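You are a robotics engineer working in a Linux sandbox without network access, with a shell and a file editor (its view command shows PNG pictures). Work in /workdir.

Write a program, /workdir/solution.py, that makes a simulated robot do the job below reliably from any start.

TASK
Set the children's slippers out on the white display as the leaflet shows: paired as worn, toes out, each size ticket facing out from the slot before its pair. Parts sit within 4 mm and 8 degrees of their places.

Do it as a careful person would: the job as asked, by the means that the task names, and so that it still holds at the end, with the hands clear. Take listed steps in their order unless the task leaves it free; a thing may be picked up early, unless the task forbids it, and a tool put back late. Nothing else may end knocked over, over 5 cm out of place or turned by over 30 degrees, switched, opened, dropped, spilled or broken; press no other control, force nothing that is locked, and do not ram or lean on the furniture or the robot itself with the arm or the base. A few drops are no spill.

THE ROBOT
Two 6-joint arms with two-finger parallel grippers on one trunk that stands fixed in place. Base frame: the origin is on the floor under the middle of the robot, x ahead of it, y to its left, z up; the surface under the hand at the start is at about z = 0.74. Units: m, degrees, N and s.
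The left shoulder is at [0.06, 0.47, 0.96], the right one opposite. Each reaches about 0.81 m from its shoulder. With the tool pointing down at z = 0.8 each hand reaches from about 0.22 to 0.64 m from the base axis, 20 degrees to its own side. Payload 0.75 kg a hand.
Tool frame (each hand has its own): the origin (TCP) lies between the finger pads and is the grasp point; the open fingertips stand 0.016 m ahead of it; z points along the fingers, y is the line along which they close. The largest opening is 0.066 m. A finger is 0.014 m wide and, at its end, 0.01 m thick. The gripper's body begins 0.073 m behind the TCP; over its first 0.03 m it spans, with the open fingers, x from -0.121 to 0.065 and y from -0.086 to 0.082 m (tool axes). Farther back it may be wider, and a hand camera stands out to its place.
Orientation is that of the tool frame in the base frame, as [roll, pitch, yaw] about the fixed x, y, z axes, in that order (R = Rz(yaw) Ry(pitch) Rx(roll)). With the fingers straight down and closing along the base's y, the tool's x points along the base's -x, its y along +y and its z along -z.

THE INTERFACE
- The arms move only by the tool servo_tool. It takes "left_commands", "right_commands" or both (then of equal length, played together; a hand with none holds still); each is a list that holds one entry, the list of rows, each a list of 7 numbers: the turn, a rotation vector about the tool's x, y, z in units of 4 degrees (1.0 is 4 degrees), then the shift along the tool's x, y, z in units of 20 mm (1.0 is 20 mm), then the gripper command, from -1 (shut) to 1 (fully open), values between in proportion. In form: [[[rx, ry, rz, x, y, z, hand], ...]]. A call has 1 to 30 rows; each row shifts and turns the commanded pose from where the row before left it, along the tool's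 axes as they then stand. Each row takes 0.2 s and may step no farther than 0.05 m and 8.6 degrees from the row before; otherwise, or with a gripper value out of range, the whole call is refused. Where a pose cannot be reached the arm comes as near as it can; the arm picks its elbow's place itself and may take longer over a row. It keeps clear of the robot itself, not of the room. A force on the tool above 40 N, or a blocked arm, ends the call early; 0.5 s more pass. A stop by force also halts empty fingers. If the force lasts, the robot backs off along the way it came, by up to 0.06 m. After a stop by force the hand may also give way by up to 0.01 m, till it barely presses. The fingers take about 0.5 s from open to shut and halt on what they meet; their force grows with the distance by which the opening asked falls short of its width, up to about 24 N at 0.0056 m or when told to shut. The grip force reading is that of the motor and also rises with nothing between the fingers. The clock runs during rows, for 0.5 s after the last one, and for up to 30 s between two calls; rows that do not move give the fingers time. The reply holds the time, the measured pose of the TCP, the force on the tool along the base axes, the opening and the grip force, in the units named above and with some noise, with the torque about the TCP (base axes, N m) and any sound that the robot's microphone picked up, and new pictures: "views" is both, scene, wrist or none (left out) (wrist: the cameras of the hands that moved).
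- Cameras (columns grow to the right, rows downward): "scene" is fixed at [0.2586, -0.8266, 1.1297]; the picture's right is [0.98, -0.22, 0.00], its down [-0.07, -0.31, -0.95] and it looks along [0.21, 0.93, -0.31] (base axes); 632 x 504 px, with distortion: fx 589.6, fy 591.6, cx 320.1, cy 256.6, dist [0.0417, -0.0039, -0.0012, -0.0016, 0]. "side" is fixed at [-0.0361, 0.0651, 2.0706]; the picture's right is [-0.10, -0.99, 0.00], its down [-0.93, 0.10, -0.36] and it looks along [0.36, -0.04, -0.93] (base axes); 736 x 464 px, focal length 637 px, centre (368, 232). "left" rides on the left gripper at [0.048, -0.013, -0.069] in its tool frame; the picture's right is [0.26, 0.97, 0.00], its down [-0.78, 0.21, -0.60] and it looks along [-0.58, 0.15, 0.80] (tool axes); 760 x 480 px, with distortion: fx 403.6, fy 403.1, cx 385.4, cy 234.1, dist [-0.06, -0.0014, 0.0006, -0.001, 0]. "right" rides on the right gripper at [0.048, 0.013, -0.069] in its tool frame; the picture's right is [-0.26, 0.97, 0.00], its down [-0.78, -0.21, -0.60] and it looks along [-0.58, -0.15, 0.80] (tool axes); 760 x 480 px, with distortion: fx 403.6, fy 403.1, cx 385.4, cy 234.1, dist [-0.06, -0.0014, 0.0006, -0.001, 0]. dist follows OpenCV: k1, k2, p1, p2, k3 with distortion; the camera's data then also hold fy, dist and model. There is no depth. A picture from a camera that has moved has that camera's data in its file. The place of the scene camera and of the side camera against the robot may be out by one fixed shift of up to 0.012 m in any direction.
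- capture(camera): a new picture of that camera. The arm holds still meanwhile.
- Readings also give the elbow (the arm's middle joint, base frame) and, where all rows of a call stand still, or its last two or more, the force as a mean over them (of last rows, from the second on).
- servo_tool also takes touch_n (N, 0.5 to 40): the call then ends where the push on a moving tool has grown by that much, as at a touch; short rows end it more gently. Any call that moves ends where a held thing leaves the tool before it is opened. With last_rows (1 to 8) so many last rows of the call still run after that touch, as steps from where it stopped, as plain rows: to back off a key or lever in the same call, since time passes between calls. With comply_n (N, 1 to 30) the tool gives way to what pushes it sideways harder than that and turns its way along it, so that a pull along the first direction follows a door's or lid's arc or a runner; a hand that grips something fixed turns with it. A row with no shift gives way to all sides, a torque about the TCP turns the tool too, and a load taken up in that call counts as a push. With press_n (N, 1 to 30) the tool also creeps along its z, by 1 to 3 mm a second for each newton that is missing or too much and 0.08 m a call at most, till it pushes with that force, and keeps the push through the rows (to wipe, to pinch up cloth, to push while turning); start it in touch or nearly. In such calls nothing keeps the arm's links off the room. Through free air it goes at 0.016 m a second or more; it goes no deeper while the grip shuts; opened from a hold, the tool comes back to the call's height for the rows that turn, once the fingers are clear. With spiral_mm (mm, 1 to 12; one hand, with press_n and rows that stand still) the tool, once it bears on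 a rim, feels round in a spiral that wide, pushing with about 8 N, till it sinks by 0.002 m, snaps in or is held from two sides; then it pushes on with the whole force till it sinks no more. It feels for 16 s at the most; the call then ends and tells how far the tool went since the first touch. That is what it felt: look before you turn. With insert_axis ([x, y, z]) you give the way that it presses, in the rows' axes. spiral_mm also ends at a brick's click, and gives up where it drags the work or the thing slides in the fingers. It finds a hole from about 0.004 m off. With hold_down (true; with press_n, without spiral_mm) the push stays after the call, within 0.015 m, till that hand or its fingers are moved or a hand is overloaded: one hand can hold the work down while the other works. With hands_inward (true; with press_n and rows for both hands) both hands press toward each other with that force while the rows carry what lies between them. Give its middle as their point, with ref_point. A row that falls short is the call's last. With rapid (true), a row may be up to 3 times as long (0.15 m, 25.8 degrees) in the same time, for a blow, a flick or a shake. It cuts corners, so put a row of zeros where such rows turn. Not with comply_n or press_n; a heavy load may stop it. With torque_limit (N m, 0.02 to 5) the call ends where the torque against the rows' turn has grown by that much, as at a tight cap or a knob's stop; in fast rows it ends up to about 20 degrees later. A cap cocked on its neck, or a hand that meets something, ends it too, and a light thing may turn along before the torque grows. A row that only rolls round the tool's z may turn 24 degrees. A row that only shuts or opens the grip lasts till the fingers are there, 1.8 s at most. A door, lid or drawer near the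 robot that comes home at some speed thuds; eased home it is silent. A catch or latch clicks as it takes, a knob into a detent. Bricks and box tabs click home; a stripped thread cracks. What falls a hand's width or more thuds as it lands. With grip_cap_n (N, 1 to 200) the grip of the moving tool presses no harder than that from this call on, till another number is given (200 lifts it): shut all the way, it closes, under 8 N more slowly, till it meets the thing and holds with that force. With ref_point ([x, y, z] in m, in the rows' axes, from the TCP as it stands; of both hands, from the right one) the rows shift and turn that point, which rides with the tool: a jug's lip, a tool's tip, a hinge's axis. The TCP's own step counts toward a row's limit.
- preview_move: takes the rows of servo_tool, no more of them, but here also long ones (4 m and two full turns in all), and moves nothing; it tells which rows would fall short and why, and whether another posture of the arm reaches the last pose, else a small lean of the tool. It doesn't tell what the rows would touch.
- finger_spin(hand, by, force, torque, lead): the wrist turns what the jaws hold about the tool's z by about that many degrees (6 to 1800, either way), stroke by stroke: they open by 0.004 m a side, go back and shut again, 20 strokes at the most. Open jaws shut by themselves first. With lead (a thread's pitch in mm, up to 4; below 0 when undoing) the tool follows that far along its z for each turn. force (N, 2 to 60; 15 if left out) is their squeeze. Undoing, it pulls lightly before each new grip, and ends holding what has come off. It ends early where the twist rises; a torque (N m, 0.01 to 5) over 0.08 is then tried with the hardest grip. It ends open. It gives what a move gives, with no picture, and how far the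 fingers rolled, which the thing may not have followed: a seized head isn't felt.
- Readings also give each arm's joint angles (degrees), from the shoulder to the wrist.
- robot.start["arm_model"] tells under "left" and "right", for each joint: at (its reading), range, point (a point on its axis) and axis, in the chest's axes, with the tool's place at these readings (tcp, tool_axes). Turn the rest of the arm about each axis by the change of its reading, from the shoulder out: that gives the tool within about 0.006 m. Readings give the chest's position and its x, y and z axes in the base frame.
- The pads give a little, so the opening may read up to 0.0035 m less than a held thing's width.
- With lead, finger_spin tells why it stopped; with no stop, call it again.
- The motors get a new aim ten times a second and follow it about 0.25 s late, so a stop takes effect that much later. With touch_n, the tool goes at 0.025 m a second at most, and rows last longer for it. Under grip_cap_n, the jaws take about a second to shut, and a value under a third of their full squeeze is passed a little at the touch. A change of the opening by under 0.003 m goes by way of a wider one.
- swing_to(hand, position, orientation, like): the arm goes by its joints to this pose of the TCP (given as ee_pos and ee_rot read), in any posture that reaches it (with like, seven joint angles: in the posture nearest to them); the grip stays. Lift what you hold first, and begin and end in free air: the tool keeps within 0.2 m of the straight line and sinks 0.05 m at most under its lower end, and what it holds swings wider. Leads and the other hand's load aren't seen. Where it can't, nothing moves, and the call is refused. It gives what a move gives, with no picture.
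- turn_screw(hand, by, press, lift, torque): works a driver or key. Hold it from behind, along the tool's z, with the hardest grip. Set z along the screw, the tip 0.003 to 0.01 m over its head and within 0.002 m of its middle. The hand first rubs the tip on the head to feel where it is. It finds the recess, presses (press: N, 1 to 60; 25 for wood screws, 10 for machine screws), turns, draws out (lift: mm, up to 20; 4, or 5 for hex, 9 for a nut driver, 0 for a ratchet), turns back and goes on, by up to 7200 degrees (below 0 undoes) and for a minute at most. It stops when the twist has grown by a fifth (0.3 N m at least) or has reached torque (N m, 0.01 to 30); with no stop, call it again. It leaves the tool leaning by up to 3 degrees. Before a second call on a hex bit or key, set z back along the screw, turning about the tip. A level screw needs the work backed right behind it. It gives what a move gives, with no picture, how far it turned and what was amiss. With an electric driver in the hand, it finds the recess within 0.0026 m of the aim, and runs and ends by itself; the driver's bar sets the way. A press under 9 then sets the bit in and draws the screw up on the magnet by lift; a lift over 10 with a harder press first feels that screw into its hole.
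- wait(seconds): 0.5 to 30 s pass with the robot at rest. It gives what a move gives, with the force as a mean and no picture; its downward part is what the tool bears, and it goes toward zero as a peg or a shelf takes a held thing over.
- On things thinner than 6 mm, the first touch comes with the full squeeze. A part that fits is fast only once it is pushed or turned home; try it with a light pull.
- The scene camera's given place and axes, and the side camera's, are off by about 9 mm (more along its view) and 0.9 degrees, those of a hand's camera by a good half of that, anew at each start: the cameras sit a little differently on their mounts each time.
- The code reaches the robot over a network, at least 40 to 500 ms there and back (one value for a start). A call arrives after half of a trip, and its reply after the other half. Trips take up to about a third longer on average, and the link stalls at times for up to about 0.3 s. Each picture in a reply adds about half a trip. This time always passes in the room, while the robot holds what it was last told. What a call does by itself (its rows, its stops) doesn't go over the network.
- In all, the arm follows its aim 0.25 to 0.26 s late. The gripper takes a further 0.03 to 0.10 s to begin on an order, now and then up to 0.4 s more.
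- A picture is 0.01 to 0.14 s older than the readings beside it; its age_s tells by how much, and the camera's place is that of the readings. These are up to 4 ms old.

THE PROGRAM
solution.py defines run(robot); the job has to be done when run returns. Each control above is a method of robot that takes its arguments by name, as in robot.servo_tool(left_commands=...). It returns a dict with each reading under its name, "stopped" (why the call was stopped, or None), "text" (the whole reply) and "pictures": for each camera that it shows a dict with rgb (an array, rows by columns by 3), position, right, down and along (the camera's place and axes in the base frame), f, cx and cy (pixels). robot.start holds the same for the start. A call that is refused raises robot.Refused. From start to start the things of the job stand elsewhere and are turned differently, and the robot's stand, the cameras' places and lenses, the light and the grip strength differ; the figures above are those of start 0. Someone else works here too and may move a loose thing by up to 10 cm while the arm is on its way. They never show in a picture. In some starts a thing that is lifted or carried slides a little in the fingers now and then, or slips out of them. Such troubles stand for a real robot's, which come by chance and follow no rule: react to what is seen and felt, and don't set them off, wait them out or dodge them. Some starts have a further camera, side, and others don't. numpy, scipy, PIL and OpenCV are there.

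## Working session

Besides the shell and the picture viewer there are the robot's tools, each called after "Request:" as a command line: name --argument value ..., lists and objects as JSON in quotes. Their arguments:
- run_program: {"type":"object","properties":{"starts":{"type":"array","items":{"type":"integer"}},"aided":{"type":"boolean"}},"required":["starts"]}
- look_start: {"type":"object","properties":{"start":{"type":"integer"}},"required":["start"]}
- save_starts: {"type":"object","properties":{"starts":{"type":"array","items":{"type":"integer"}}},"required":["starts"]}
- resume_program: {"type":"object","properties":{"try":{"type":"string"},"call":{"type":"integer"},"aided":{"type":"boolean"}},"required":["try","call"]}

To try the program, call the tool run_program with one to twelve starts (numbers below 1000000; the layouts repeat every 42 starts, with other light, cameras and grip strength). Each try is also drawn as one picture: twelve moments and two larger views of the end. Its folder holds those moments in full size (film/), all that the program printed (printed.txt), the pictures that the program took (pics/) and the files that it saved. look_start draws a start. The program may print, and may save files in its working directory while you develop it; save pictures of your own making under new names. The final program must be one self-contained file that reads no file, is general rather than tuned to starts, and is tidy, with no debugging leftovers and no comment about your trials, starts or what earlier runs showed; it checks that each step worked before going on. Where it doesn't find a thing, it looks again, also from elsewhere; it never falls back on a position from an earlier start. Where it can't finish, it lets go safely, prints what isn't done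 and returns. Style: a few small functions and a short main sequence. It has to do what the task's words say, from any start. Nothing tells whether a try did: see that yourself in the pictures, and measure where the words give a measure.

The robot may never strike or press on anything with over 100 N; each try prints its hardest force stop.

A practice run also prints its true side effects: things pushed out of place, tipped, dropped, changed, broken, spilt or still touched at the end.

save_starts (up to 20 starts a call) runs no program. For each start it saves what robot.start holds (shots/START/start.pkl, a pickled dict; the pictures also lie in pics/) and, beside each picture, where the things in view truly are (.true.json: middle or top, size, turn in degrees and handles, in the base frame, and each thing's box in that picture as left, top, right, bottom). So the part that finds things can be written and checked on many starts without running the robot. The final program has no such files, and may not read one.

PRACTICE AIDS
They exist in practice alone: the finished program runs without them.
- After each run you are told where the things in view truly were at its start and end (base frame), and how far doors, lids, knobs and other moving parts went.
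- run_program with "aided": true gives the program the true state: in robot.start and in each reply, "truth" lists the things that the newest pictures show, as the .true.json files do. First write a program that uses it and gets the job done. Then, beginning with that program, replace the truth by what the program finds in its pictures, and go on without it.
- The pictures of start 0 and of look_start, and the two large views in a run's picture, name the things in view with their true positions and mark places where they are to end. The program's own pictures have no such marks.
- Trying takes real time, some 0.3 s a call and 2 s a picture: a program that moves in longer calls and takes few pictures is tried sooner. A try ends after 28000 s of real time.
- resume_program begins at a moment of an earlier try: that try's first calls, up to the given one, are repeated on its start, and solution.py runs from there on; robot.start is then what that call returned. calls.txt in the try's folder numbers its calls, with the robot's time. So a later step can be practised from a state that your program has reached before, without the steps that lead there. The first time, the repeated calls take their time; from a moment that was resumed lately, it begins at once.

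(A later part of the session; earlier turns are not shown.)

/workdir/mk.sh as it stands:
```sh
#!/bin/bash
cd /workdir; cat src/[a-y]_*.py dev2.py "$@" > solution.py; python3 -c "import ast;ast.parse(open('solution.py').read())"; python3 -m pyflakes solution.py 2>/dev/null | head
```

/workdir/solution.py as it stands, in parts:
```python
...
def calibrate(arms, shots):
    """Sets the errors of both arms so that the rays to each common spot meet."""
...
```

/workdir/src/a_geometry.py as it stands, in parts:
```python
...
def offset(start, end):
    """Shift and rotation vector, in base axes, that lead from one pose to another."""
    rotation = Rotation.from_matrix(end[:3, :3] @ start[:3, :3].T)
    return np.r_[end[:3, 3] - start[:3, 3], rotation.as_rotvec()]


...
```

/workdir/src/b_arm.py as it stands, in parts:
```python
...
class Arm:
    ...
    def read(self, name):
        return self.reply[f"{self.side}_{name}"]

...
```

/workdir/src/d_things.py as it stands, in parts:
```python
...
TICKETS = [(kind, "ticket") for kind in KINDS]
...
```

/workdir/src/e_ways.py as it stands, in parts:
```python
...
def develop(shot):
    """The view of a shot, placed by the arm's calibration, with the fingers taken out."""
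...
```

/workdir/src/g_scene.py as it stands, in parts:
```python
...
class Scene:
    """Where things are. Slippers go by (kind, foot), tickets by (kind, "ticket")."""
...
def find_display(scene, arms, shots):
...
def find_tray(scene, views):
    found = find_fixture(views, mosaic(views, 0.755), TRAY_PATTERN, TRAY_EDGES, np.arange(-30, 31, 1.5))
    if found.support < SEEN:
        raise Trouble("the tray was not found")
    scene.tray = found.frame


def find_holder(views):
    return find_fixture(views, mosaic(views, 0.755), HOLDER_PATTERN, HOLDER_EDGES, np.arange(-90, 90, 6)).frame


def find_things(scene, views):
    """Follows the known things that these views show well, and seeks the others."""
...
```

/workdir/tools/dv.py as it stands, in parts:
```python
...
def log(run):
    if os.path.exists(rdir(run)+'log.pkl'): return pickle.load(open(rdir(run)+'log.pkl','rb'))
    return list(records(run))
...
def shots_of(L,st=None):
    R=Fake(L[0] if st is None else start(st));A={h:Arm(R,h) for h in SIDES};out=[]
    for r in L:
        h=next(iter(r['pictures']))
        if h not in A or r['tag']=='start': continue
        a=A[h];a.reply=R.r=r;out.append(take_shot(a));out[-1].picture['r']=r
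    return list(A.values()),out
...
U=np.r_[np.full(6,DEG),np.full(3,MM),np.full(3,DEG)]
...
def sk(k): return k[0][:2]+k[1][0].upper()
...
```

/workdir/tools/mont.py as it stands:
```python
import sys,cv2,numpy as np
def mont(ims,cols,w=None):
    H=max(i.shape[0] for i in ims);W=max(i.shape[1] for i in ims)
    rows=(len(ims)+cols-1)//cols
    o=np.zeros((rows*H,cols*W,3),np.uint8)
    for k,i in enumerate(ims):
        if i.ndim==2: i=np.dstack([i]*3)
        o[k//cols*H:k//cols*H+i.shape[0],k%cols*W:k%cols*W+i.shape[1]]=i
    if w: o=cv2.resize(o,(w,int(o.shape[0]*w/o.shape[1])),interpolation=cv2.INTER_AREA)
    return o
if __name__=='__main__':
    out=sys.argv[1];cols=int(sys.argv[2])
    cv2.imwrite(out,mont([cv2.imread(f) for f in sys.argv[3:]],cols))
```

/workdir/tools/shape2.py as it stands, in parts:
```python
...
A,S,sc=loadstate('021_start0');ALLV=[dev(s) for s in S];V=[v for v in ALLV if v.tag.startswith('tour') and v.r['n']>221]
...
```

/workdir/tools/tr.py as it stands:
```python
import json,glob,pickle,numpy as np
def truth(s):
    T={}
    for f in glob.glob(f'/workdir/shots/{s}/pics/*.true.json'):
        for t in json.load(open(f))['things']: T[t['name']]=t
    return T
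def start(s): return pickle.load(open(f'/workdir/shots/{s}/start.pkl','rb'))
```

```bash
cd /workdir && cat dev2.py x3.py; cat drops.json; cat tools/dv.py tools/stat.py tools/ed.py; cat /tmp/t1.py; ls; df -h . | tail -1
```

```text
# ======== dev wrapper
import pickle, time, os, glob, traceback, inspect as _insp
class _Log:
    def append(s,r):
        s.k=getattr(s,'k',0)+1
        with open('logs_%02d.pkl'%(s.k//25),'ab') as f: pickle.dump(r,f)
LOG=_Log();MOVES=[];STATES=[];CTX={}
def fmt(e): return np.round(np.r_[e[:3]*1e3,np.degrees(e[3:])],1).tolist()
def sk(k): return k[0][:2]+k[1][0].upper()
def note(*a):
    r=CTX['robot'];open('notes.txt','a').write('%d %.0f '%(r.n,r.last['time_s'])+' '.join(map(str,a))+'\n')
class Spy:
    def __init__(s,robot,n=0): s.robot=robot;s.start=s.last=robot.start;s.Refused=robot.Refused;s.n=n;LOG.append(dict(s.start,tag='start'));s.k=0
    def servo_tool(s,**k): s.n+=1;s.last=s.robot.servo_tool(**k);return s.last
    def swing_to(s,**k): s.n+=1;s.last=s.robot.swing_to(**k);return s.last
    def wait(s,**k): s.n+=1;s.last=s.robot.wait(**k);return s.last
    def capture(s,**k):
        s.n+=1;r=s.robot.capture(**k);st=[f.function for f in _insp.stack(0)[1:8]]
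        tag=next((f for f in st if f not in('take_shot','look','look_at','<listcomp>')),'')
        LOG.append(dict(s.last,pictures=r['pictures'],truth=r.get('truth'),tag=tag,n=s.n,key=CTX.get('key')));return r
def save(): pickle.dump(MOVES,open('moves.pkl','wb'));pickle.dump(STATES,open('states.pkl','wb'))
_follow=Arm.follow
def follow(self,tools,rest=0,**o):
    a=self.aim;r=_follow(self,tools,rest,**o)
    MOVES.append(dict(side=self.side,n=self.robot.n,aim=self.aim,before=a,way=list(tools),reading=self.reading(),q=self.joints(),tool=self.tool,lead=self.lead.copy(),force=self.read('ft_force'),width=self.read('grip_width'),stopped=self.reply['stopped'],t=self.reply['time_s'],text=self.reply['text']))
    return r
Arm.follow=follow
def snap(scene,arms):
    STATES.append(pickle.loads(pickle.dumps(dict(n=arms[0].robot.n,scene=scene.__dict__,arms=[{k:({x:y for x,y in v.items() if x!='pictures'} if k=='reply' else v) for k,v in a.__dict__.items() if k not in('robot','other')} for a in arms]))))
_advance,_carry,_inspect,_look_for,_let_go=advance,carry,inspect,look_for,let_go
def advance(scene,arms,keys):
    snap(scene,arms);CTX['scene']=scene
    if len(STATES)==1: pickle.dump(([a.errors for a in arms],[a.white for a in arms],scene.__dict__),open('state.pkl','wb'));note(len(scene.things),'things')
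    return _advance(scene,arms,keys)
def carry(scene,key,leg):
    z=leg.hold.frame[:3,2];CTX['key']=key
    note('carry',sk(key),leg.arm.side,'%d/%d'%(round(np.degrees(np.arcsin(-z[0]))),round(np.degrees(np.arctan2(z[1],-z[2])))),scene.things[key][:3,3].round(3),'->',leg.place[:3,3].round(3));_carry(scene,key,leg)
def inspect(scene,arms,key):
    b=scene.things[key];CTX['key']=key;_inspect(scene,arms,key)
    note('  seen',sk(key),'change',fmt(offset(b,scene.things[key])),*(['ERR',fmt(offset(scene.goal(key),scene.things[key])),scene.in_place(key)] if norm(offset(scene.goal(key),scene.things[key])[:3])<.02 else []))
def look_for(scene,arms,key):
    CTX['key']=key;note('look_for',sk(key));_look_for(scene,arms,key);f=scene.things[key];note('  found',f[:3,3].round(3),'tilt %.0f'%np.degrees(np.arccos(min(1,f[2,2]))))
_gauge=gauge_ticket
def gauge_ticket(scene,arm):
    h=arm.held;f=_gauge(scene,arm);m=moved(scene.goal(arm.load),.014*UP)
    note('    gauge slip',fmt(offset(arm.tool@h,arm.tool@arm.held)),*(['mouth',fmt(offset(m,f))] if norm(offset(m,f)[:3])<.03 else []),(arm.reply['stopped'] or '')[30:70]);return f
_Trouble=Trouble.__init__
def _ti(s,m): note('TROUBLE',m);_Trouble(s,m)
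Trouble.__init__=_ti
def restore(robot,run,n):
    best=None
    for d in glob.glob(f'/workdir/runs/{run}_*/'):
        if not os.path.exists(d+'states.pkl'): continue
        for st in pickle.load(open(d+'states.pkl','rb')):
            gap=sum(np.abs(np.subtract(a['reply'][a['side']+'_joint angles'],robot.start[a['side']+'_joint angles'])).max() for a in st['arms'])+.01*abs(max(a['reply']['time_s'] for a in st['arms'])-robot.start['time_s'])
            if best is None or gap<best[0]: best=gap,st,d
    gap,st,d=best;spy=CTX['robot']=Spy(robot,st['n']);scene=Scene();scene.__dict__.update(st['scene']);arms=[]
    for a in st['arms']:
        arm=Arm.__new__(Arm);arm.adrift=False;arm.__dict__.update(a);arm.robot=spy;arms.append(arm)
    arms[0].other,arms[1].other=arms[1],arms[0];note('restored',d,st['n'],'gap %.2f'%gap);open('from.txt','w').write(d)
    return spy,scene,arms
_run=run
def run(robot):
    CTX['robot']=Spy(robot)
    try: _run(CTX['robot'])
    except SystemExit: pass
    except Exception: traceback.print_exc()
    finally: save()


import json
def drop_at(scene,arms,key,mode,h,tip=0,yaw=0):
    cost,legs=plan(scene,arms,key);inspect(scene,[legs[0].arm],key);cost,legs=plan(scene,arms,key);leg=legs[0];arm=leg.arm
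    take(scene,key,leg)
    if mode=='lift':
        arm.slide(raised(arm,arm.goal,h))
    elif mode=='table':
        p=scene.holder[:3,3];bring_over(scene,arm,pose([p[0]+h[0],p[1]+h[1],.74+h[2]],leg.place[:3,:3]),0)
    elif mode=='tray':
        bring_over(scene,arm,pose(apply(scene.tray,h),leg.place[:3,:3]),0)
    elif mode=='disp':
        go_along_tray(scene,arm,scene.goal(('grey','ticket')));bring_over(scene,arm,scene.goal(('grey','ticket'))@pose(h),0)
    if tip or yaw: arm.slide(moved(arm.goal,np.r_[0,0,0,0,tip*DEG,yaw*DEG]))
    last=arm.tool@arm.held;arm.grip(.053);arm.load=None;scene.things[key]=last;scene.lose(key);arm.grip(.066)
    arm.slide(raised(arm,arm.goal,.04));CTX['key']=key;note('dropped',sk(key),mode,h,last[:3,3].round(3));snap(scene,arms)
    for i,spot in enumerate(last[:3,3]*[1,1,0]+grid((-.04,.04),(-.04,.04),[.76])[[0,2,3,1]]):
        look_at(arms,scene.relief(),pose(spot,turn(2,.8*i-1.2)),(-1,0,1.8),.27)
def run(robot):
    spy,scene,arms=restore(robot,'025',0)
    try:
        for kind,a in zip(('purple','grey','pink','black'),json.load(open('/workdir/drops.json'))):
            try: drop_at(scene,arms,(kind,'ticket'),*a)
            except Trouble as t:
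                print(t)
                for a in arms: let_go(scene,a)
    except Exception: traceback.print_exc()
    finally: save()
[["lift",0.06,-5],["tray",[0.06,-0.1,0.07],-15,10],["disp",[-0.012,0.02,0.06],-10],["lift",0.05,8]]
import sys,glob,pickle,time,os;sys.path.insert(0,'/workdir/tools')
for f in sorted(glob.glob('/workdir/src/[a-y]_*.py')): exec(compile(open(f).read(),f,'exec'))
exec(open('/workdir/dev0.py').read())
from mont import mont
from tr import truth,start
def gam(im,g=.65): return (255*(im/255.)**g).astype(np.uint8)
def log(run):
    if os.path.exists(rdir(run)+'log.pkl'): return pickle.load(open(rdir(run)+'log.pkl','rb'))
    return list(records(run))
def records(run):
    for n in sorted(glob.glob(rdir(run)+'logs*.pkl')):
        f=open(n,'rb')
        while f.peek(1): yield pickle.load(f)
class Fake:
    def __init__(s,st): s.start=st
    def capture(s,camera): return s.r
def shots_of(L,st=None):
    R=Fake(L[0] if st is None else start(st));A={h:Arm(R,h) for h in SIDES};out=[]
    for r in L:
        h=next(iter(r['pictures']))
        if h not in A or r['tag']=='start': continue
        a=A[h];a.reply=R.r=r;out.append(take_shot(a));out[-1].picture['r']=r
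    return list(A.values()),out
def dev(s):
    v=develop(s);v.r=s.picture['r'];v.tag=v.r['tag'];v.side=s.arm.side;v.shot=s;return v
def replay(L,st=0,errors=ERR0):
    A,S=shots_of(L,st)
    for a in A: a.errors=errors[a.side]
    return [dev(s) for s in S]
def loadrun(run):
    L=log(run);A,S=shots_of(L);f=rdir(run)+'err.pkl'
    if not os.path.exists(f): calibrate(A,S[:26]);pickle.dump([a.errors for a in A],open(f,'wb'))
    for a,e in zip(A,pickle.load(open(f,'rb'))): a.errors=e
    T={}
    for r in L[:27]:
        for t in r.get('truth') or []: T[t['name']]=t
    return A,[dev(s) for s in S],T
def dots(im,v,P,c=(0,255,255),s=1,o=(0,0)):
    for u in v.project(P): cv2.circle(im,tuple(int(x) for x in np.round((u-o+.5)*s-.5)),0,c,-1)
def bgr(v): return gam(v.rgb[...,::-1]).copy()
def out(ims,cols,w=1520,name='a'): cv2.imwrite(f'/workdir/v/{name}.png',mont(ims,cols,w))
np.set_printoptions(precision=2,suppress=True,linewidth=160)
def rdir(run): return sorted(glob.glob(f'/workdir/runs/{run}*/'),key=len)[0]
U=np.r_[np.full(6,DEG),np.full(3,MM),np.full(3,DEG)]
R17=['017_start7','017_start40','017_start3','017_start36']
def loadstate(run):
    L=log(run);A,S=shots_of(L);e,w,d=pickle.load(open(rdir(run)+'state.pkl','rb'));sc=Scene();sc.__dict__.update(d)
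    for a,x,y in zip(A,e,w): a.errors=x;a.white=y
    return A,S,sc
def outline(im,v,shape,frame,relief=None,c=(0,255,255)):
    p,n,_=shape.edges(apply(inv(frame),v.eye));p=apply(frame,p)
    if relief is not None: p=p[relief.in_sight(p,v.eye)]
    dots(im,v,p,c)
def moves(run,a=0,b=9999):
    for m in pickle.load(open(rdir(run)+'moves.pkl','rb')):
        if a<=m['n']<=b: print(m['n'],m['side'][0],m['t'],len(m['way']),'goal',(m['way'][-1][:3,3]*1e3).round(1) if m['way'] else '-','err',(offset(m['way'][-1],m['tool'])/U[6:]).round(1) if m['way'] else (m['tool'][:3,3]*1e3).round(1),'lead',(m['lead']/DEG).round(1),'F',m['force'],m['width'],(m['stopped'] or '')[:60])
def timeline(run,tol=.0015):
    last={}
    for r in log(run):
        for t in r.get('truth') or []:
            n=t['name']
            if not('small' in n or 'ticket' in n or 'tray' in n): continue
            if n in last and (norm(np.subtract(t['centre'],last[n]['centre']))>tol or abs(t['yaw']-last[n]['yaw'])>1.5) and r['tag'] not in('held',): print(r.get('n'),r['tag'],n.replace('small ',''),last[n]['centre'],'->',t['centre'],t['yaw'],t.get('tilt'),'(seen',last[n]['n'],')')
            if r['tag'] not in('held',): last[n]=dict(t,n=r.get('n'))
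def tkey(T,k): return next((t for t in T if k[0] in t['name'] and (k[1]+'-foot' in t['name'] and 'small' in t['name'] or k[1]=='ticket' and 'size ticket' in t['name'])),None)
def tframe(t): return pose([*t['centre'][:2],t['foot_top_z'][0]],turn(2,np.radians(t['yaw']-90)))
def align(sc,T):
    K=[k for k in sc.things if tkey(T,k)];P=np.array([tframe(tkey(T,k))[:3,3] for k in K]);Q=np.array([sc.things[k][:3,3] for k in K]);ok=norm(Q-P-np.median(Q-P,0),axis=1)<.011
    R=Rotation.align_vectors(Q[ok]-Q[ok].mean(0),P[ok]-P[ok].mean(0))[0].as_matrix();X=pose(Q[ok].mean(0)-R@P[ok].mean(0),R)
    return X,{k[0][:2]+k[1][0].upper():round(float(e),1) for k,e in zip(K,norm(apply(X,P)-Q,axis=1)*1e3)}
def states(run): return pickle.load(open(rdir(run)+'states.pkl','rb'))
def state_at(run,n):
    st=[s for s in states(run) if s['n']<=n][-1];sc=Scene();sc.__dict__.update(st['scene']);A=[]
    for a in st['arms']:
        x=Arm.__new__(Arm);x.__dict__.update(a);A.append(x)
    A[0].other,A[1].other=A[1],A[0]
    return sc,A
def views_of(run,test=lambda r:True):
    A={a.side:a for a in state_at(run,99999)[1]}
    for r in records(run):
        if r['tag']=='start' or not test(r): continue
        a=A[next(iter(r['pictures']))];a.reply=r;s=Shot(a,dict(r['pictures'][a.side],r=r),a.joints(),a.read('grip_width'));yield dev(s)
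def sk(k): return k[0][:2]+k[1][0].upper()
def rviews(run,test=lambda r:True,base=None):
    src=base or open(rdir(run)+'from.txt').read().strip('/').split('/')[-1]
    A={a.side:a for a in state_at(src,99999)[1]}
    for r in records(run):
        if r['tag']=='start' or not test(r): continue
        a=A[next(iter(r['pictures']))];a.reply=r;s=Shot(a,dict(r['pictures'][a.side],r=r),a.joints(),a.read('grip_width'));yield dev(s)
def crop(v,p,r=90,s=2,im=None):
    u=v.project(np.array([p]))[0];im=bgr(v) if im is None else im
    return cv2.warpAffine(im,np.array([[s,0,s*(r-u[0])],[0,s,s*(r-u[1])]],float),(2*r*s,2*r*s))
def tdesc(f):
    m=(f@TICKET_MIDDLE)[:3,3];return '%s n%s up%s'%((m*1e3).round(0),(-f[:3,0]).round(2),f[:3,2].round(2))
def rstate(run,n):
    S=states(run);st=[s for s in S if s['n']<=n];st=st[-1] if st else S[0];sc=Scene();sc.__dict__.update(st['scene']);A=[]
    for a in st['arms']:
        x=Arm.__new__(Arm);x.__dict__.update(a);A.append(x)
    A[0].other,A[1].other=A[1],A[0]
    return sc,A
import sys,glob,re,numpy as np
for d in sorted(sum((glob.glob(f'/workdir/runs/{r}_*/') for r in sys.argv[1:]),[])):
    L=open(d+'notes.txt').read().splitlines();print('==',d.split('/')[-2],L[-1].split()[:2]);pend={};last=None;out=[]
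    for l in L:
        w=l.split()
        if w[2]=='carry':
            last=w[3]+' '+w[4][0]+w[5];pend[w[3]]=last
        elif w[2]=='seen':
            v=[np.array(eval(x)) for x in re.findall(r'\[.*?\]',l)];k=w[3]
            if k[2]=='T':
                if k in pend and len(v)>1: out.append(f'{pend.pop(k)} z{v[1][2]:.1f} r{v[1][3]:.0f}')
                continue
            if k in pend:
                p=pend.pop(k)
                if len(v)>1: out.append(f'{p} ({v[1][0]:.1f},{v[1][1]:.1f},{v[1][5]:.0f})')
            elif len(v)>1 and np.hypot(*v[0][:2])>1.4: out.append(f'~{k}({v[0][0]:.1f},{v[0][1]:.1f})')
        elif w[2]=='TROUBLE': out.append('!'+w[0]+' '+' '.join(w[3:])[:90].replace('the ','').replace('arm was stopped: stopped in ',''))
    print(' | '.join(out))
def sub(f,a,b):
    f='/workdir/src/'+f if '/' not in f else f
    s=open(f).read();assert s.count(a)==1,(f,a,s.count(a));open(f,'w').write(s.replace(a,b))
def span(f,a,z,b):
    f='/workdir/src/'+f if '/' not in f else f
    s=open(f).read();i=s.index(a);j=s.index(z,i) if z else len(s);open(f,'w').write(s[:i]+b+s[j:])
exec(open('/workdir/tools/dv.py').read())
run=sys.argv[1]
V=list(rviews(run,lambda r:r['tag']=='drop_at'));ims=[]
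for i in range(0,len(V),4):
    vs=V[i:i+4];key=vs[0].r['key'];sc,A=rstate(run,vs[0].r['n']);t=next((tkey(v.r['truth'],key) for v in vs if tkey(v.r['truth'],key)),None)
    for k in list(sc.lost):
        if k!=key and k not in sc.things: sc.things[k]=pose([.1,.8,.74])
    t0=time.time();G=ticket_guesses(sc,vs,key[0]);t1=time.time()
    print(key,t and (t['centre'],t['yaw'],t['tilt']),'guess',tdesc(G[0]),'%.1fs'%(t1-t0))
    _acc=accept
    def accept(scene,views,fits):
        if fits and fits[0][1]==key: print('   fits',[(round(f.support,2),int(norm((f.frame@TICKET_MIDDLE)[:3,3]-t['centre'])*1e3)) for f,k in fits])
        _acc(scene,views,fits)
    find_things(sc,vs);accept=_acc
    f=sc.things.get(key);print('   ->',f is not None and tdesc(f),'%.1fs'%(time.time()-t1),'lost:',[sk(k) for k in SHAPES if k not in sc.things])
    for v in vs:
        im=bgr(v)
        if f is not None: outline(im,v,TICKET,f)
        ims.append(crop(v,t['centre'],70,2,im))
    if f is not None and len(sys.argv)>2:
        t1=time.time();c,legs=plan(sc,A,key);print('   plan %.1f %.0fs'%(c,time.time()-t1))
        for l in legs: print('      ',l.arm.side,l.hold.firm,l.hold.width,'z',l.hold.frame[:3,2].round(2),'->',tdesc(l.place))
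out(ims,4,1120,'drop_'+run[:3])
T007.npy
dev0.py
dev1.py
dev2.py
disp.npy
disp17.pkl
drops.json
err0.pkl
hull.pkl
leaf.npy
leaf.pkl
lib0.py
lib1.py
mk.sh
pics
runs
sc17.pkl
shape.pkl
shape2.pkl
shots
solution.py
src
src_bak1
src_bak2
src_bak3
start0
tmp.txt
tools
tour_things.pkl
v
x1.py
x2.py
x3.py
/dev/vda        252G  2.5G   79G   3% /
```

```bash
cd /workdir && ls runs | tr '\n' ' ' && cat > /tmp/t2.py <<'E'
exec(open('/workdir/tools/dv.py').read())
for run in sys.argv[1:]:
    L=log(run);A,S=shots_of(L);S=S[:26];t0=time.time()
    print(run,'cal',calibrate(A,S));sc=Scene();find_display(sc,A,S);V=[develop(s) for s in S];find_tray(sc,V);sc.holder=find_holder(V);h=sc.holder;find_things(sc,V)
    print(len(sc.things),'things %.0fs'%(time.time()-t0),offset(h,sc.holder)/U[6:],[ (sk(k),(inv(sc.holder)@sc.things[k])[:3,3]*1e3) for k in TICKETS if k in sc.things])
E
(python3 /tmp/t2.py 017_start7 017_start40 & python3 /tmp/t2.py 017_start3 017_start36; wait)
```

```text
004_start2 005_start0 006_start0 007_start0 008_start0 009_start0 010_start0 010_start7 011_start0 012_start0 013_start0 014_start0 015_start0 016_start0 017_start3 017_start36 017_start40 017_start7 018_start0 018_start15 018_start21 018_start7 019_start11 019_start32 020_start11 020_start21 021_start0 021_start17 022_start0 022_start11 022_start17 022_start21 022_start32 022_start36 023_start0 024_start0 025_start11 025_start15 025_start27 025_start36 025_start40 025_start7 026_start15 027_start15 017_start7 cal 0.0007661574864024185
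12 things 35s [ 0.24  0.21 -0.56 -0.02 -0.    0.11] [('piT', array([18.65,  0.02,  6.22])), ('puT', array([-53.57,  -0.16,   6.08])), ('blT', array([54.63, -0.09,  6.17])), ('grT', array([-17.57,  -0.08,   6.2 ]))]
017_start40 cal 0.0007141579790476278
12 things 33s [ 0.06  0.1  -0.25 -0.    0.02  0.01] [('piT', array([18.85,  0.09,  6.23])), ('puT', array([-53.06,   0.06,   6.14])), ('blT', array([54.76, -0.07,  6.16])), ('grT', array([-17.09,   0.14,   6.19]))]
017_start3 cal 0.0008898005156203178
12 things 36s [-0.06 -0.05  0.02 -0.05  0.03 -0.02] [('piT', array([18.74,  0.13,  6.18])), ('puT', array([-53.37,   0.07,   6.32])), ('blT', array([54.48,  0.02,  6.06])), ('grT', array([-17.15,   0.09,   6.04]))]
017_start36 cal 0.0007011148333437756
12 things 34s [ 0.04 -0.07 -0.04 -0.    0.03 -0.02] [('piT', array([18.91, -0.17,  6.39])), ('puT', array([-53.26,   0.03,   6.25])), ('blT', array([54.72, -0.22,  6.11])), ('grT', array([-17.21,  -0.19,   6.4 ]))]
```

```bash
cd /workdir && cp -r src src_bak4 && ./mk.sh
```

```text
(no output)
```

Request:
run_program --starts '[1,18,24,21,23,6]' --aided true

```text
start 1: the program ran to its end; ended at 1271 s after 689 calls; force stops 0; side effects: none; picture: runs/028_start1/film.png
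truly, at the start (base frame, m): small right-foot pink mule middle [0.394, 0.205, 0.765], turned -97.0 degrees; small left-foot pink mule middle [0.381, -0.086, 0.765], turned 98.0 degrees; pink size ticket middle [0.721, -0.411, 0.767], turned -101.0 degrees; small right-foot purple rabbit slipper middle [0.386, -0.279, 0.768], turned 87.0 degrees; small left-foot purple rabbit slipper middle [0.378, 0.011, 0.768], turned -84.0 degrees; purple size ticket middle [0.65, -0.398, 0.767], turned -101.0 degrees; small right-foot black cat slipper middle [0.383, -0.183, 0.769], turned -91.0 degrees; small left-foot black cat slipper middle [0.369, 0.302, 0.77], turned 96.0 degrees; black size ticket middle [0.757, -0.418, 0.767], turned -101.0 degrees; small right-foot grey bear slipper middle [0.375, 0.109, 0.773], turned 90.0 degrees; small left-foot grey bear slipper middle [0.389, -0.376, 0.773], turned -86.0 degrees; grey size ticket middle [0.686, -0.405, 0.767], turned -101.0 degrees; long carton tray middle [0.379, -0.037, 0.753], turned -88.0 degrees
truly, at the end (base frame, m): small right-foot pink mule middle [0.605, 0.3, 0.791], turned -96.0 degrees; small left-foot pink mule middle [0.605, 0.225, 0.791], turned -84.0 degrees; pink size ticket middle [0.505, 0.262, 0.765], turned -90.0 degrees; small right-foot purple rabbit slipper middle [0.604, 0.143, 0.794], turned -94.0 degrees; small left-foot purple rabbit slipper middle [0.605, 0.067, 0.794], turned -87.0 degrees; purple size ticket middle [0.507, 0.104, 0.765], turned -90.0 degrees; small right-foot black cat slipper middle [0.605, -0.016, 0.795], turned -93.0 degrees; small left-foot black cat slipper middle [0.604, -0.09, 0.796], turned -87.0 degrees; black size ticket middle [0.506, -0.054,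 0.765], turned -90.0 degrees; small right-foot grey bear slipper middle [0.606, -0.174, 0.799], turned -92.0 degrees; small left-foot grey bear slipper middle [0.605, -0.249, 0.799], turned -88.0 degrees; grey size ticket middle [0.507, -0.212, 0.765], turned -90.0 degrees; yellow scent wick middle [0.41, -0.6, 0.762], turned 90.0 degrees; red-dot baby slipper middle [0.36, 0.425, 0.756], turned -87.0 degrees; pink gift box right wall top middle [0.403, 0.542, 0.741], turned to 0.0 degrees (shut 90.0, open 0.0); pink gift box right inner wall middle [0.403, 0.509, 0.741], turned to 0.0 degrees (shut 90.0, open 0.0)
truly, parts that move: pink gift box right front ear turns from 90 (shut) to 0 (open) degrees: -0 at the start, -0 to -0 on the way, -0 at the end; pink gift box right wall top turns from 90 (shut) to 0 (open) degrees: 0 at the start, 0 to 0 on the way, 0 at the end; pink gift box right inner wall turns from 90 (shut) to 0 (open) degrees: 0 at the start, 0 to 0 on the way, 0 at the end; pink gift box right outer wall turns from 90 (shut) to 0 (open) degrees: 0 at the start, 0 to 0 on the way, 0 at the end; pink gift box right back ear turns from 90 (shut) to 0 (open) degrees: 0 at the start, 0 to 0 on the way, 0 at the end; pink gift box right lid wing turns from 90 (shut) to 0 (open) degrees: 0 at the start, 0 to 0 on the way, 0 at the end
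All slippers and tickets are in place.

start 18: the program ran to its end; ended at 1312 s after 707 calls; force stops 0; side effects: none; picture: runs/028_start18/film.png
truly, at the start (base frame, m): small right-foot pink mule middle [0.391, 0.243, 0.765], turned -97.0 degrees; small left-foot pink mule middle [0.382, -0.047, 0.765], turned 94.0 degrees; pink size ticket middle [0.684, -0.307, 0.767], turned -77.0 degrees; small right-foot purple rabbit slipper middle [0.377, -0.241, 0.768], turned 83.0 degrees; small left-foot purple rabbit slipper middle [0.385, 0.05, 0.768], turned -88.0 degrees; purple size ticket middle [0.614, -0.323, 0.767], turned -77.0 degrees; small right-foot black cat slipper middle [0.379, -0.144, 0.769], turned -95.0 degrees; small left-foot black cat slipper middle [0.382, 0.339, 0.77], turned 83.0 degrees; black size ticket middle [0.719, -0.299, 0.767], turned -77.0 degrees; small right-foot grey bear slipper middle [0.388, 0.147, 0.773], turned 86.0 degrees; small left-foot grey bear slipper middle [0.374, -0.338, 0.773], turned -90.0 degrees; grey size ticket middle [0.649, -0.315, 0.767], turned -77.0 degrees; long carton tray middle [0.384, 0.001, 0.753], turned -92.0 degrees
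truly, at the end (base frame, m): small right-foot pink mule middle [0.606, 0.349, 0.791], turned -97.0 degrees; small left-foot pink mule middle [0.606, 0.276, 0.791], turned -84.0 degrees; pink size ticket middle [0.506, 0.312, 0.765], turned -90.0 degrees; small right-foot purple rabbit slipper middle [0.605, 0.192, 0.794], turned -93.0 degrees; small left-foot purple rabbit slipper middle [0.606, 0.116, 0.794], turned -86.0 degrees; purple size ticket middle [0.506, 0.155, 0.765], turned -90.0 degrees; small right-foot black cat slipper middle [0.603, 0.033, 0.795], turned -93.0 degrees; small left-foot black cat slipper middle [0.603, -0.04, 0.796], turned -87.0 degrees; black size ticket middle [0.507, -0.004, 0.765], turned -90.0 degrees; small right-foot grey bear slipper middle [0.607, -0.124, 0.799], turned -92.0 degrees; small left-foot grey bear slipper middle [0.607, -0.199, 0.799], turned -88.0 degrees; grey size ticket middle [0.506, -0.162, 0.765], turned -90.0 degrees; red-dot baby slipper middle [0.36, 0.475, 0.756], turned -87.0 degrees; yellow scent wick middle [0.41, -0.55, 0.762], turned 90.0 degrees; pink gift box right front ear middle [0.312, 0.633, 0.741], turned to -0.0 degrees (shut 90.0, open 0.0); green scent jar middle [0.4, -0.64, 0.77], turned -91.0 degrees
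truly, parts that move: pink gift box right front ear turns from 90 (shut) to 0 (open) degrees: -0 at the start, -0 to -0 on the way, -0 at the end; pink gift box right inner wall turns from 90 (shut) to 0 (open) degrees: 0 at the start, 0 to 0 on the way, 0 at the end; pink gift box right wall top turns from 90 (shut) to 0 (open) degrees: 0 at the start, 0 to 0 on the way, 0 at the end; pink gift box right back ear turns from 90 (shut) to 0 (open) degrees: 0 at the start, 0 to 0 on the way, 0 at the end; pink gift box right outer wall turns from 90 (shut) to 0 (open) degrees: 0 at the start, 0 to 0 on the way, 0 at the end; pink gift box right lid wing turns from 90 (shut) to 0 (open) degrees: 0 at the start, 0 to 0 on the way, 0 at the end
Setback: the left black slipper is not well in the fingers.
All slippers and tickets are in place.

start 24: the program ran to its end; ended at 1269 s after 713 calls; force stops 0; side effects: none; picture: runs/028_start24/film.png
truly, at the start (base frame, m): small right-foot pink mule middle [0.412, 0.272, 0.765], turned -97.0 degrees; small left-foot pink mule middle [0.382, -0.026, 0.765], turned 94.0 degrees; pink size ticket middle [0.677, -0.321, 0.767], turned -74.0 degrees; small right-foot purple rabbit slipper middle [0.376, -0.219, 0.768], turned 83.0 degrees; small left-foot purple rabbit slipper middle [0.385, 0.072, 0.768], turned -88.0 degrees; purple size ticket middle [0.608, -0.341, 0.767], turned -74.0 degrees; small right-foot black cat slipper middle [0.379, -0.123, 0.769], turned -95.0 degrees; small left-foot black cat slipper middle [0.394, 0.362, 0.77], turned 92.0 degrees; black size ticket middle [0.712, -0.312, 0.767], turned -74.0 degrees; small right-foot grey bear slipper middle [0.388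, 0.169, 0.773], turned 86.0 degrees; small left-foot grey bear slipper middle [0.373, -0.316, 0.773], turned -90.0 degrees; grey size ticket middle [0.643, -0.331, 0.767], turned -74.0 degrees; green scent jar middle [0.4, -0.64, 0.77], turned -91.0 degrees; yellow scent wick middle [0.41, -0.55, 0.762], turned 90.0 degrees; yellow scent jar middle [0.495, -0.64, 0.77], turned -80.0 degrees; tester base middle [0.48, -0.82, 0.754], turned -90.0 degrees
truly, at the end (base frame, m): small right-foot pink mule middle [0.605, 0.349, 0.791], turned -96.0 degrees; small left-foot pink mule middle [0.606, 0.275, 0.791], turned -85.0 degrees; pink size ticket middle [0.506, 0.312, 0.765], turned -90.0 degrees; small right-foot purple rabbit slipper middle [0.606, 0.191, 0.794], turned -93.0 degrees; small left-foot purple rabbit slipper middle [0.605, 0.117, 0.794], turned -87.0 degrees; purple size ticket middle [0.507, 0.154, 0.765], turned -90.0 degrees; small right-foot black cat slipper middle [0.605, 0.032, 0.795], turned -94.0 degrees; small left-foot black cat slipper middle [0.605, -0.041, 0.796], turned -87.0 degrees; black size ticket middle [0.505, -0.004, 0.765], turned -90.0 degrees; small right-foot grey bear slipper middle [0.605, -0.125, 0.799], turned -93.0 degrees; small left-foot grey bear slipper middle [0.606, -0.2, 0.799], turned -88.0 degrees; grey size ticket middle [0.506, -0.162, 0.765], turned -90.0 degrees; yellow scent wick middle [0.41, -0.55, 0.762], turned 90.0 degrees; red-dot baby slipper middle [0.36, 0.475, 0.756], turned -87.0 degrees; pink gift box right front ear middle [0.312, 0.633, 0.741], turned to -0.0 degrees (shut 90.0, open 0.0); green scent jar middle [0.4, -0.64, 0.77], turned -91.0 degrees
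truly, parts that move: pink gift box right front ear turns from 90 (shut) to 0 (open) degrees: -0 at the start, -0 to -0 on the way, -0 at the end; pink gift box right inner wall turns from 90 (shut) to 0 (open) degrees: 0 at the start, 0 to 0 on the way, 0 at the end; pink gift box right wall top turns from 90 (shut) to 0 (open) degrees: 0 at the start, 0 to 0 on the way, 0 at the end; pink gift box right back ear turns from 90 (shut) to 0 (open) degrees: 0 at the start, 0 to 0 on the way, 0 at the end; pink gift box right outer wall turns from 90 (shut) to 0 (open) degrees: 0 at the start, 0 to 0 on the way, 0 at the end; pink gift box right lid wing turns from 90 (shut) to 0 (open) degrees: 0 at the start, 0 to 0 on the way, 0 at the end
Setback: the right pink slipper is not well in the fingers.
Setback: the left arm was stopped: stopped in row 21 (left hand): the held thing left the tool; the commanded pose is now the measured one.
All slippers and tickets are in place.

start 21: the program ran to its end; ended at 1743 s after 916 calls; force stops 0; side effects: none; picture: runs/028_start21/film.png
truly, at the start (base frame, m): small right-foot pink mule middle [0.44, 0.306, 0.765], turned -95.0 degrees; small left-foot pink mule middle [0.439, 0.015, 0.765], turned 96.0 degrees; pink size ticket middle [0.678, -0.316, 0.767], turned -88.0 degrees; small right-foot purple rabbit slipper middle [0.438, -0.178, 0.768], turned 85.0 degrees; small left-foot purple rabbit slipper middle [0.439, 0.113, 0.768], turned -86.0 degrees; purple size ticket middle [0.606, -0.318, 0.767], turned -88.0 degrees; small right-foot black cat slipper middle [0.438, -0.082, 0.769], turned -93.0 degrees; small left-foot black cat slipper middle [0.441, 0.403, 0.77], turned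 94.0 degrees; black size ticket middle [0.713, -0.315, 0.767], turned -88.0 degrees; small right-foot grey bear slipper middle [0.44, 0.21, 0.773], turned 88.0 degrees; small left-foot grey bear slipper middle [0.437, -0.275, 0.773], turned -88.0 degrees; grey size ticket middle [0.642, -0.317, 0.767], turned -88.0 degrees; long carton tray middle [0.439, 0.064, 0.753], turned -90.0 degrees; red-dot baby slipper middle [0.41, 0.525, 0.756], turned -87.0 degrees
truly, at the end (base frame, m): small right-foot pink mule middle [0.655, 0.399, 0.791], turned -96.0 degrees; small left-foot pink mule middle [0.655, 0.325, 0.791], turned -84.0 degrees; pink size ticket middle [0.557, 0.362, 0.765], turned -90.0 degrees; small right-foot purple rabbit slipper middle [0.656, 0.242, 0.794], turned -93.0 degrees; small left-foot purple rabbit slipper middle [0.656, 0.166, 0.794], turned -87.0 degrees; purple size ticket middle [0.556, 0.204, 0.765], turned -90.0 degrees; small right-foot black cat slipper middle [0.656, 0.084, 0.795], turned -93.0 degrees; small left-foot black cat slipper middle [0.656, 0.006, 0.796], turned -86.0 degrees; black size ticket middle [0.556, 0.047, 0.765], turned -90.0 degrees; small right-foot grey bear slipper middle [0.657, -0.073, 0.799], turned -91.0 degrees; small left-foot grey bear slipper middle [0.653, -0.149, 0.799], turned -89.0 degrees; grey size ticket middle [0.557, -0.112, 0.765], turned -90.0 degrees; red-dot baby slipper middle [0.41, 0.525, 0.756], turned -87.0 degrees; green scent jar middle [0.45, -0.59, 0.77], turned -91.0 degrees; yellow scent wick middle [0.46, -0.5, 0.762], turned 90.0 degrees; pink gift box right inner wall middle [0.453, 0.609, 0.741], turned to 0.0 degrees (shut 90.0, open 0.0)
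truly, parts that move: pink gift box right front ear turns from 90 (shut) to 0 (open) degrees: -0 at the start, -0 to -0 on the way, -0 at the end; pink gift box right inner wall turns from 90 (shut) to 0 (open) degrees: 0 at the start, 0 to 0 on the way, 0 at the end; pink gift box right wall top turns from 90 (shut) to 0 (open) degrees: 0 at the start, 0 to 0 on the way, 0 at the end; pink gift box right back ear turns from 90 (shut) to 0 (open) degrees: 0 at the start, 0 to 0 on the way, 0 at the end; pink gift box right outer wall turns from 90 (shut) to 0 (open) degrees: 0 at the start, 0 to 0 on the way, 0 at the end; pink gift box right lid wing turns from 90 (shut) to 0 (open) degrees: 0 at the start, 0 to 0 on the way, 0 at the end
Setback: the left arm does not reach over that place.
Setback: the pink ticket is not where it was.
All slippers and tickets are in place.

start 23: the program ran to its end; ended at 1362 s after 757 calls; force stops 0; side effects: none; picture: runs/028_start23/film.png
truly, at the start (base frame, m): small right-foot pink mule middle [0.373, 0.16, 0.765], turned -93.0 degrees; small left-foot pink mule middle [0.382, -0.131, 0.765], turned 98.0 degrees; pink size ticket middle [0.72, -0.427, 0.767], turned -98.0 degrees; small right-foot purple rabbit slipper middle [0.387, -0.325, 0.768], turned 87.0 degrees; small left-foot purple rabbit slipper middle [0.379, -0.034, 0.768], turned -84.0 degrees; purple size ticket middle [0.648, -0.417, 0.767], turned -98.0 degrees; small right-foot black cat slipper middle [0.384, -0.228, 0.769], turned -91.0 degrees; small left-foot black cat slipper middle [0.371, 0.257, 0.77], turned 96.0 degrees; black size ticket middle [0.755, -0.432, 0.767], turned -98.0 degrees; small right-foot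 grey bear slipper middle [0.376, 0.063, 0.773], turned 90.0 degrees; small left-foot grey bear slipper middle [0.39, -0.422, 0.773], turned -86.0 degrees; grey size ticket middle [0.684, -0.422, 0.767], turned -98.0 degrees; long carton tray middle [0.38, -0.082, 0.753], turned -88.0 degrees; green scent jar middle [0.4, -0.74, 0.77], turned -91.0 degrees; yellow scent wick middle [0.41, -0.65, 0.762], turned 90.0 degrees; red-dot baby slipper middle [0.36, 0.375, 0.756], turned -87.0 degrees
truly, at the end (base frame, m): small right-foot pink mule middle [0.605, 0.248, 0.791], turned -95.0 degrees; small left-foot pink mule middle [0.605, 0.173, 0.791], turned -85.0 degrees; pink size ticket middle [0.507, 0.212, 0.765], turned -90.0 degrees; small right-foot purple rabbit slipper middle [0.605, 0.091, 0.794], turned -95.0 degrees; small left-foot purple rabbit slipper middle [0.604, 0.016, 0.794], turned -87.0 degrees; purple size ticket middle [0.506, 0.054, 0.765], turned -90.0 degrees; small right-foot black cat slipper middle [0.605, -0.066, 0.795], turned -93.0 degrees; small left-foot black cat slipper middle [0.604, -0.142, 0.796], turned -87.0 degrees; black size ticket middle [0.506, -0.104, 0.765], turned -90.0 degrees; small right-foot grey bear slipper middle [0.605, -0.225, 0.799], turned -93.0 degrees; small left-foot grey bear slipper middle [0.604, -0.298, 0.799], turned -88.0 degrees; grey size ticket middle [0.507, -0.262, 0.765], turned -90.0 degrees; yellow scent wick middle [0.41, -0.65, 0.762], turned 90.0 degrees; pink gift box right inner wall middle [0.403, 0.459, 0.741], turned to 0.0 degrees (shut 90.0, open 0.0); red-dot baby slipper middle [0.36, 0.375, 0.756], turned -87.0 degrees; pink gift box right back ear middle [0.494, 0.533, 0.741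], turned to 0.0 degrees (shut 90.0, open 0.0)
truly, parts that move: pink gift box right outer wall turns from 90 (shut) to 0 (open) degrees: 0 at the start, 0 to 0 on the way, 0 at the end; pink gift box right wall top turns from 90 (shut) to 0 (open) degrees: 0 at the start, 0 to 0 on the way, 0 at the end; pink gift box right inner wall turns from 90 (shut) to 0 (open) degrees: 0 at the start, 0 to 0 on the way, 0 at the end; pink gift box right back ear turns from 90 (shut) to 0 (open) degrees: 0 at the start, 0 to 0 on the way, 0 at the end; pink gift box right lid wing turns from 90 (shut) to 0 (open) degrees: 0 at the start, 0 to 0 on the way, 0 at the end; pink gift box right front ear turns from 90 (shut) to 0 (open) degrees: -0 at the start, -0 to -0 on the way, -0 at the end
Setback: the right arm was stopped: stopped in row 9 (right hand): the held thing left the tool; the commanded pose is now the measured one.
Setback: the left black slipper is not where it was.
All slippers and tickets are in place.

start 6: the program ran to its end; ended at 2411 s after 1179 calls; force stops 0; side effects: none; picture: runs/028_start6/film.png
truly, at the start (base frame, m): small right-foot pink mule middle [0.387, 0.167, 0.765], turned -95.0 degrees; small left-foot pink mule middle [0.385, -0.124, 0.765], turned 96.0 degrees; pink size ticket middle [0.647, -0.461, 0.767], turned -92.0 degrees; small right-foot purple rabbit slipper middle [0.384, -0.317, 0.768], turned 85.0 degrees; small left-foot purple rabbit slipper middle [0.386, -0.026, 0.768], turned -86.0 degrees; purple size ticket middle [0.575, -0.459, 0.767], turned -92.0 degrees; small right-foot black cat slipper middle [0.385, -0.221, 0.769], turned -93.0 degrees; small left-foot black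 cat slipper middle [0.388, 0.264, 0.77], turned 94.0 degrees; black size ticket middle [0.683, -0.463, 0.767], turned -92.0 degrees; small right-foot grey bear slipper middle [0.387, 0.071, 0.773], turned 88.0 degrees; small left-foot grey bear slipper middle [0.383, -0.414, 0.773], turned -88.0 degrees; grey size ticket middle [0.611, -0.46, 0.767], turned -92.0 degrees; long carton tray middle [0.386, -0.075, 0.753], turned -90.0 degrees; red-dot baby slipper middle [0.36, 0.375, 0.756], turned -87.0 degrees
truly, at the end (base frame, m): small right-foot pink mule middle [0.603, 0.249, 0.791], turned -96.0 degrees; small left-foot pink mule middle [0.605, 0.174, 0.791], turned -85.0 degrees; pink size ticket middle [0.473, 0.169, 0.745], turned -90.0 degrees; small right-foot purple rabbit slipper middle [0.606, 0.091, 0.794], turned -94.0 degrees; small left-foot purple rabbit slipper middle [0.605, 0.016, 0.794], turned -85.0 degrees; purple size ticket middle [0.506, 0.055, 0.765], turned -90.0 degrees; small right-foot black cat slipper middle [0.606, -0.065, 0.795], turned -92.0 degrees; small left-foot black cat slipper middle [0.606, -0.141, 0.796], turned -87.0 degrees; black size ticket middle [0.506, -0.104, 0.765], turned -90.0 degrees; small right-foot grey bear slipper middle [0.606, -0.225, 0.799], turned -92.0 degrees; small left-foot grey bear slipper middle [0.612, -0.298, 0.799], turned -93.0 degrees; grey size ticket middle [0.506, -0.261, 0.765], turned -90.0 degrees; pink gift box right front ear middle [0.312, 0.533, 0.741], turned to -0.0 degrees (shut 90.0, open 0.0); pink gift box right outer wall middle [0.403, 0.526, 0.741], turned to 0.0 degrees (shut 90.0, open 0.0); pink gift box front wall middle [0.311, 0.665, 0.741], turned to 0.0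 degrees (shut 90.0, open 0.0); pink gift box right wall top middle [0.403, 0.492, 0.741], turned to 0.0 degrees (shut 90.0, open 0.0)
truly, parts that move: pink gift box right front ear turns from 90 (shut) to 0 (open) degrees: -0 at the start, -0 to -0 on the way, -0 at the end; pink gift box right outer wall turns from 90 (shut) to 0 (open) degrees: 0 at the start, 0 to 0 on the way, 0 at the end; pink gift box right wall top turns from 90 (shut) to 0 (open) degrees: 0 at the start, 0 to 0 on the way, 0 at the end; pink gift box front wall turns from 90 (shut) to 0 (open) degrees: 0 at the start, 0 to 0 on the way, 0 at the end; pink gift box right inner wall turns from 90 (shut) to 0 (open) degrees: 0 at the start, 0 to 0 on the way, 0 at the end; pink gift box right back ear turns from 90 (shut) to 0 (open) degrees: 0 at the start, 0 to 0 on the way, 0 at the end; pink gift box right lid wing turns from 90 (shut) to 0 (open) degrees: 0 at the start, 0 to 0 on the way, 0 at the end
Setback: the pink ticket does not show in the fingers.
Setback: the pink ticket is not where it was.
Setback: the pink ticket is not where it was.
Setback: there is no way to bring the pink ticket to its place.
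Setback: there is no way to bring the pink ticket to its place.
Setback: there is no way to bring the pink ticket to its place.
Setback: there is no way to bring the pink ticket to its place.
Setback: there is no way to bring the pink ticket to its place.
Setback: there is no way to bring the pink ticket to its place.
Setback: there is no way to bring the pink ticket to its place.
Setback: there is no way to bring the pink ticket to its place.
Setback: the purple ticket is not where it was.
Setback: the purple ticket is not where it was.
Setback: the purple ticket is not where it was.
Setback: there is no way to bring the pink ticket to its place.
Setback: there is no way to bring the pink ticket to its place.
Setback: there is no way to bring the pink ticket to its place.
Setback: there is no way to bring the pink ticket to its place.
Setback: there is no way to bring the pink ticket to its place.
Setback: there is no way to bring the pink ticket to its place.
Setback: there is no way to bring the pink ticket to its place.
Setback: there is no way to bring the pink ticket to its place.
Not in place: pink ticket
```

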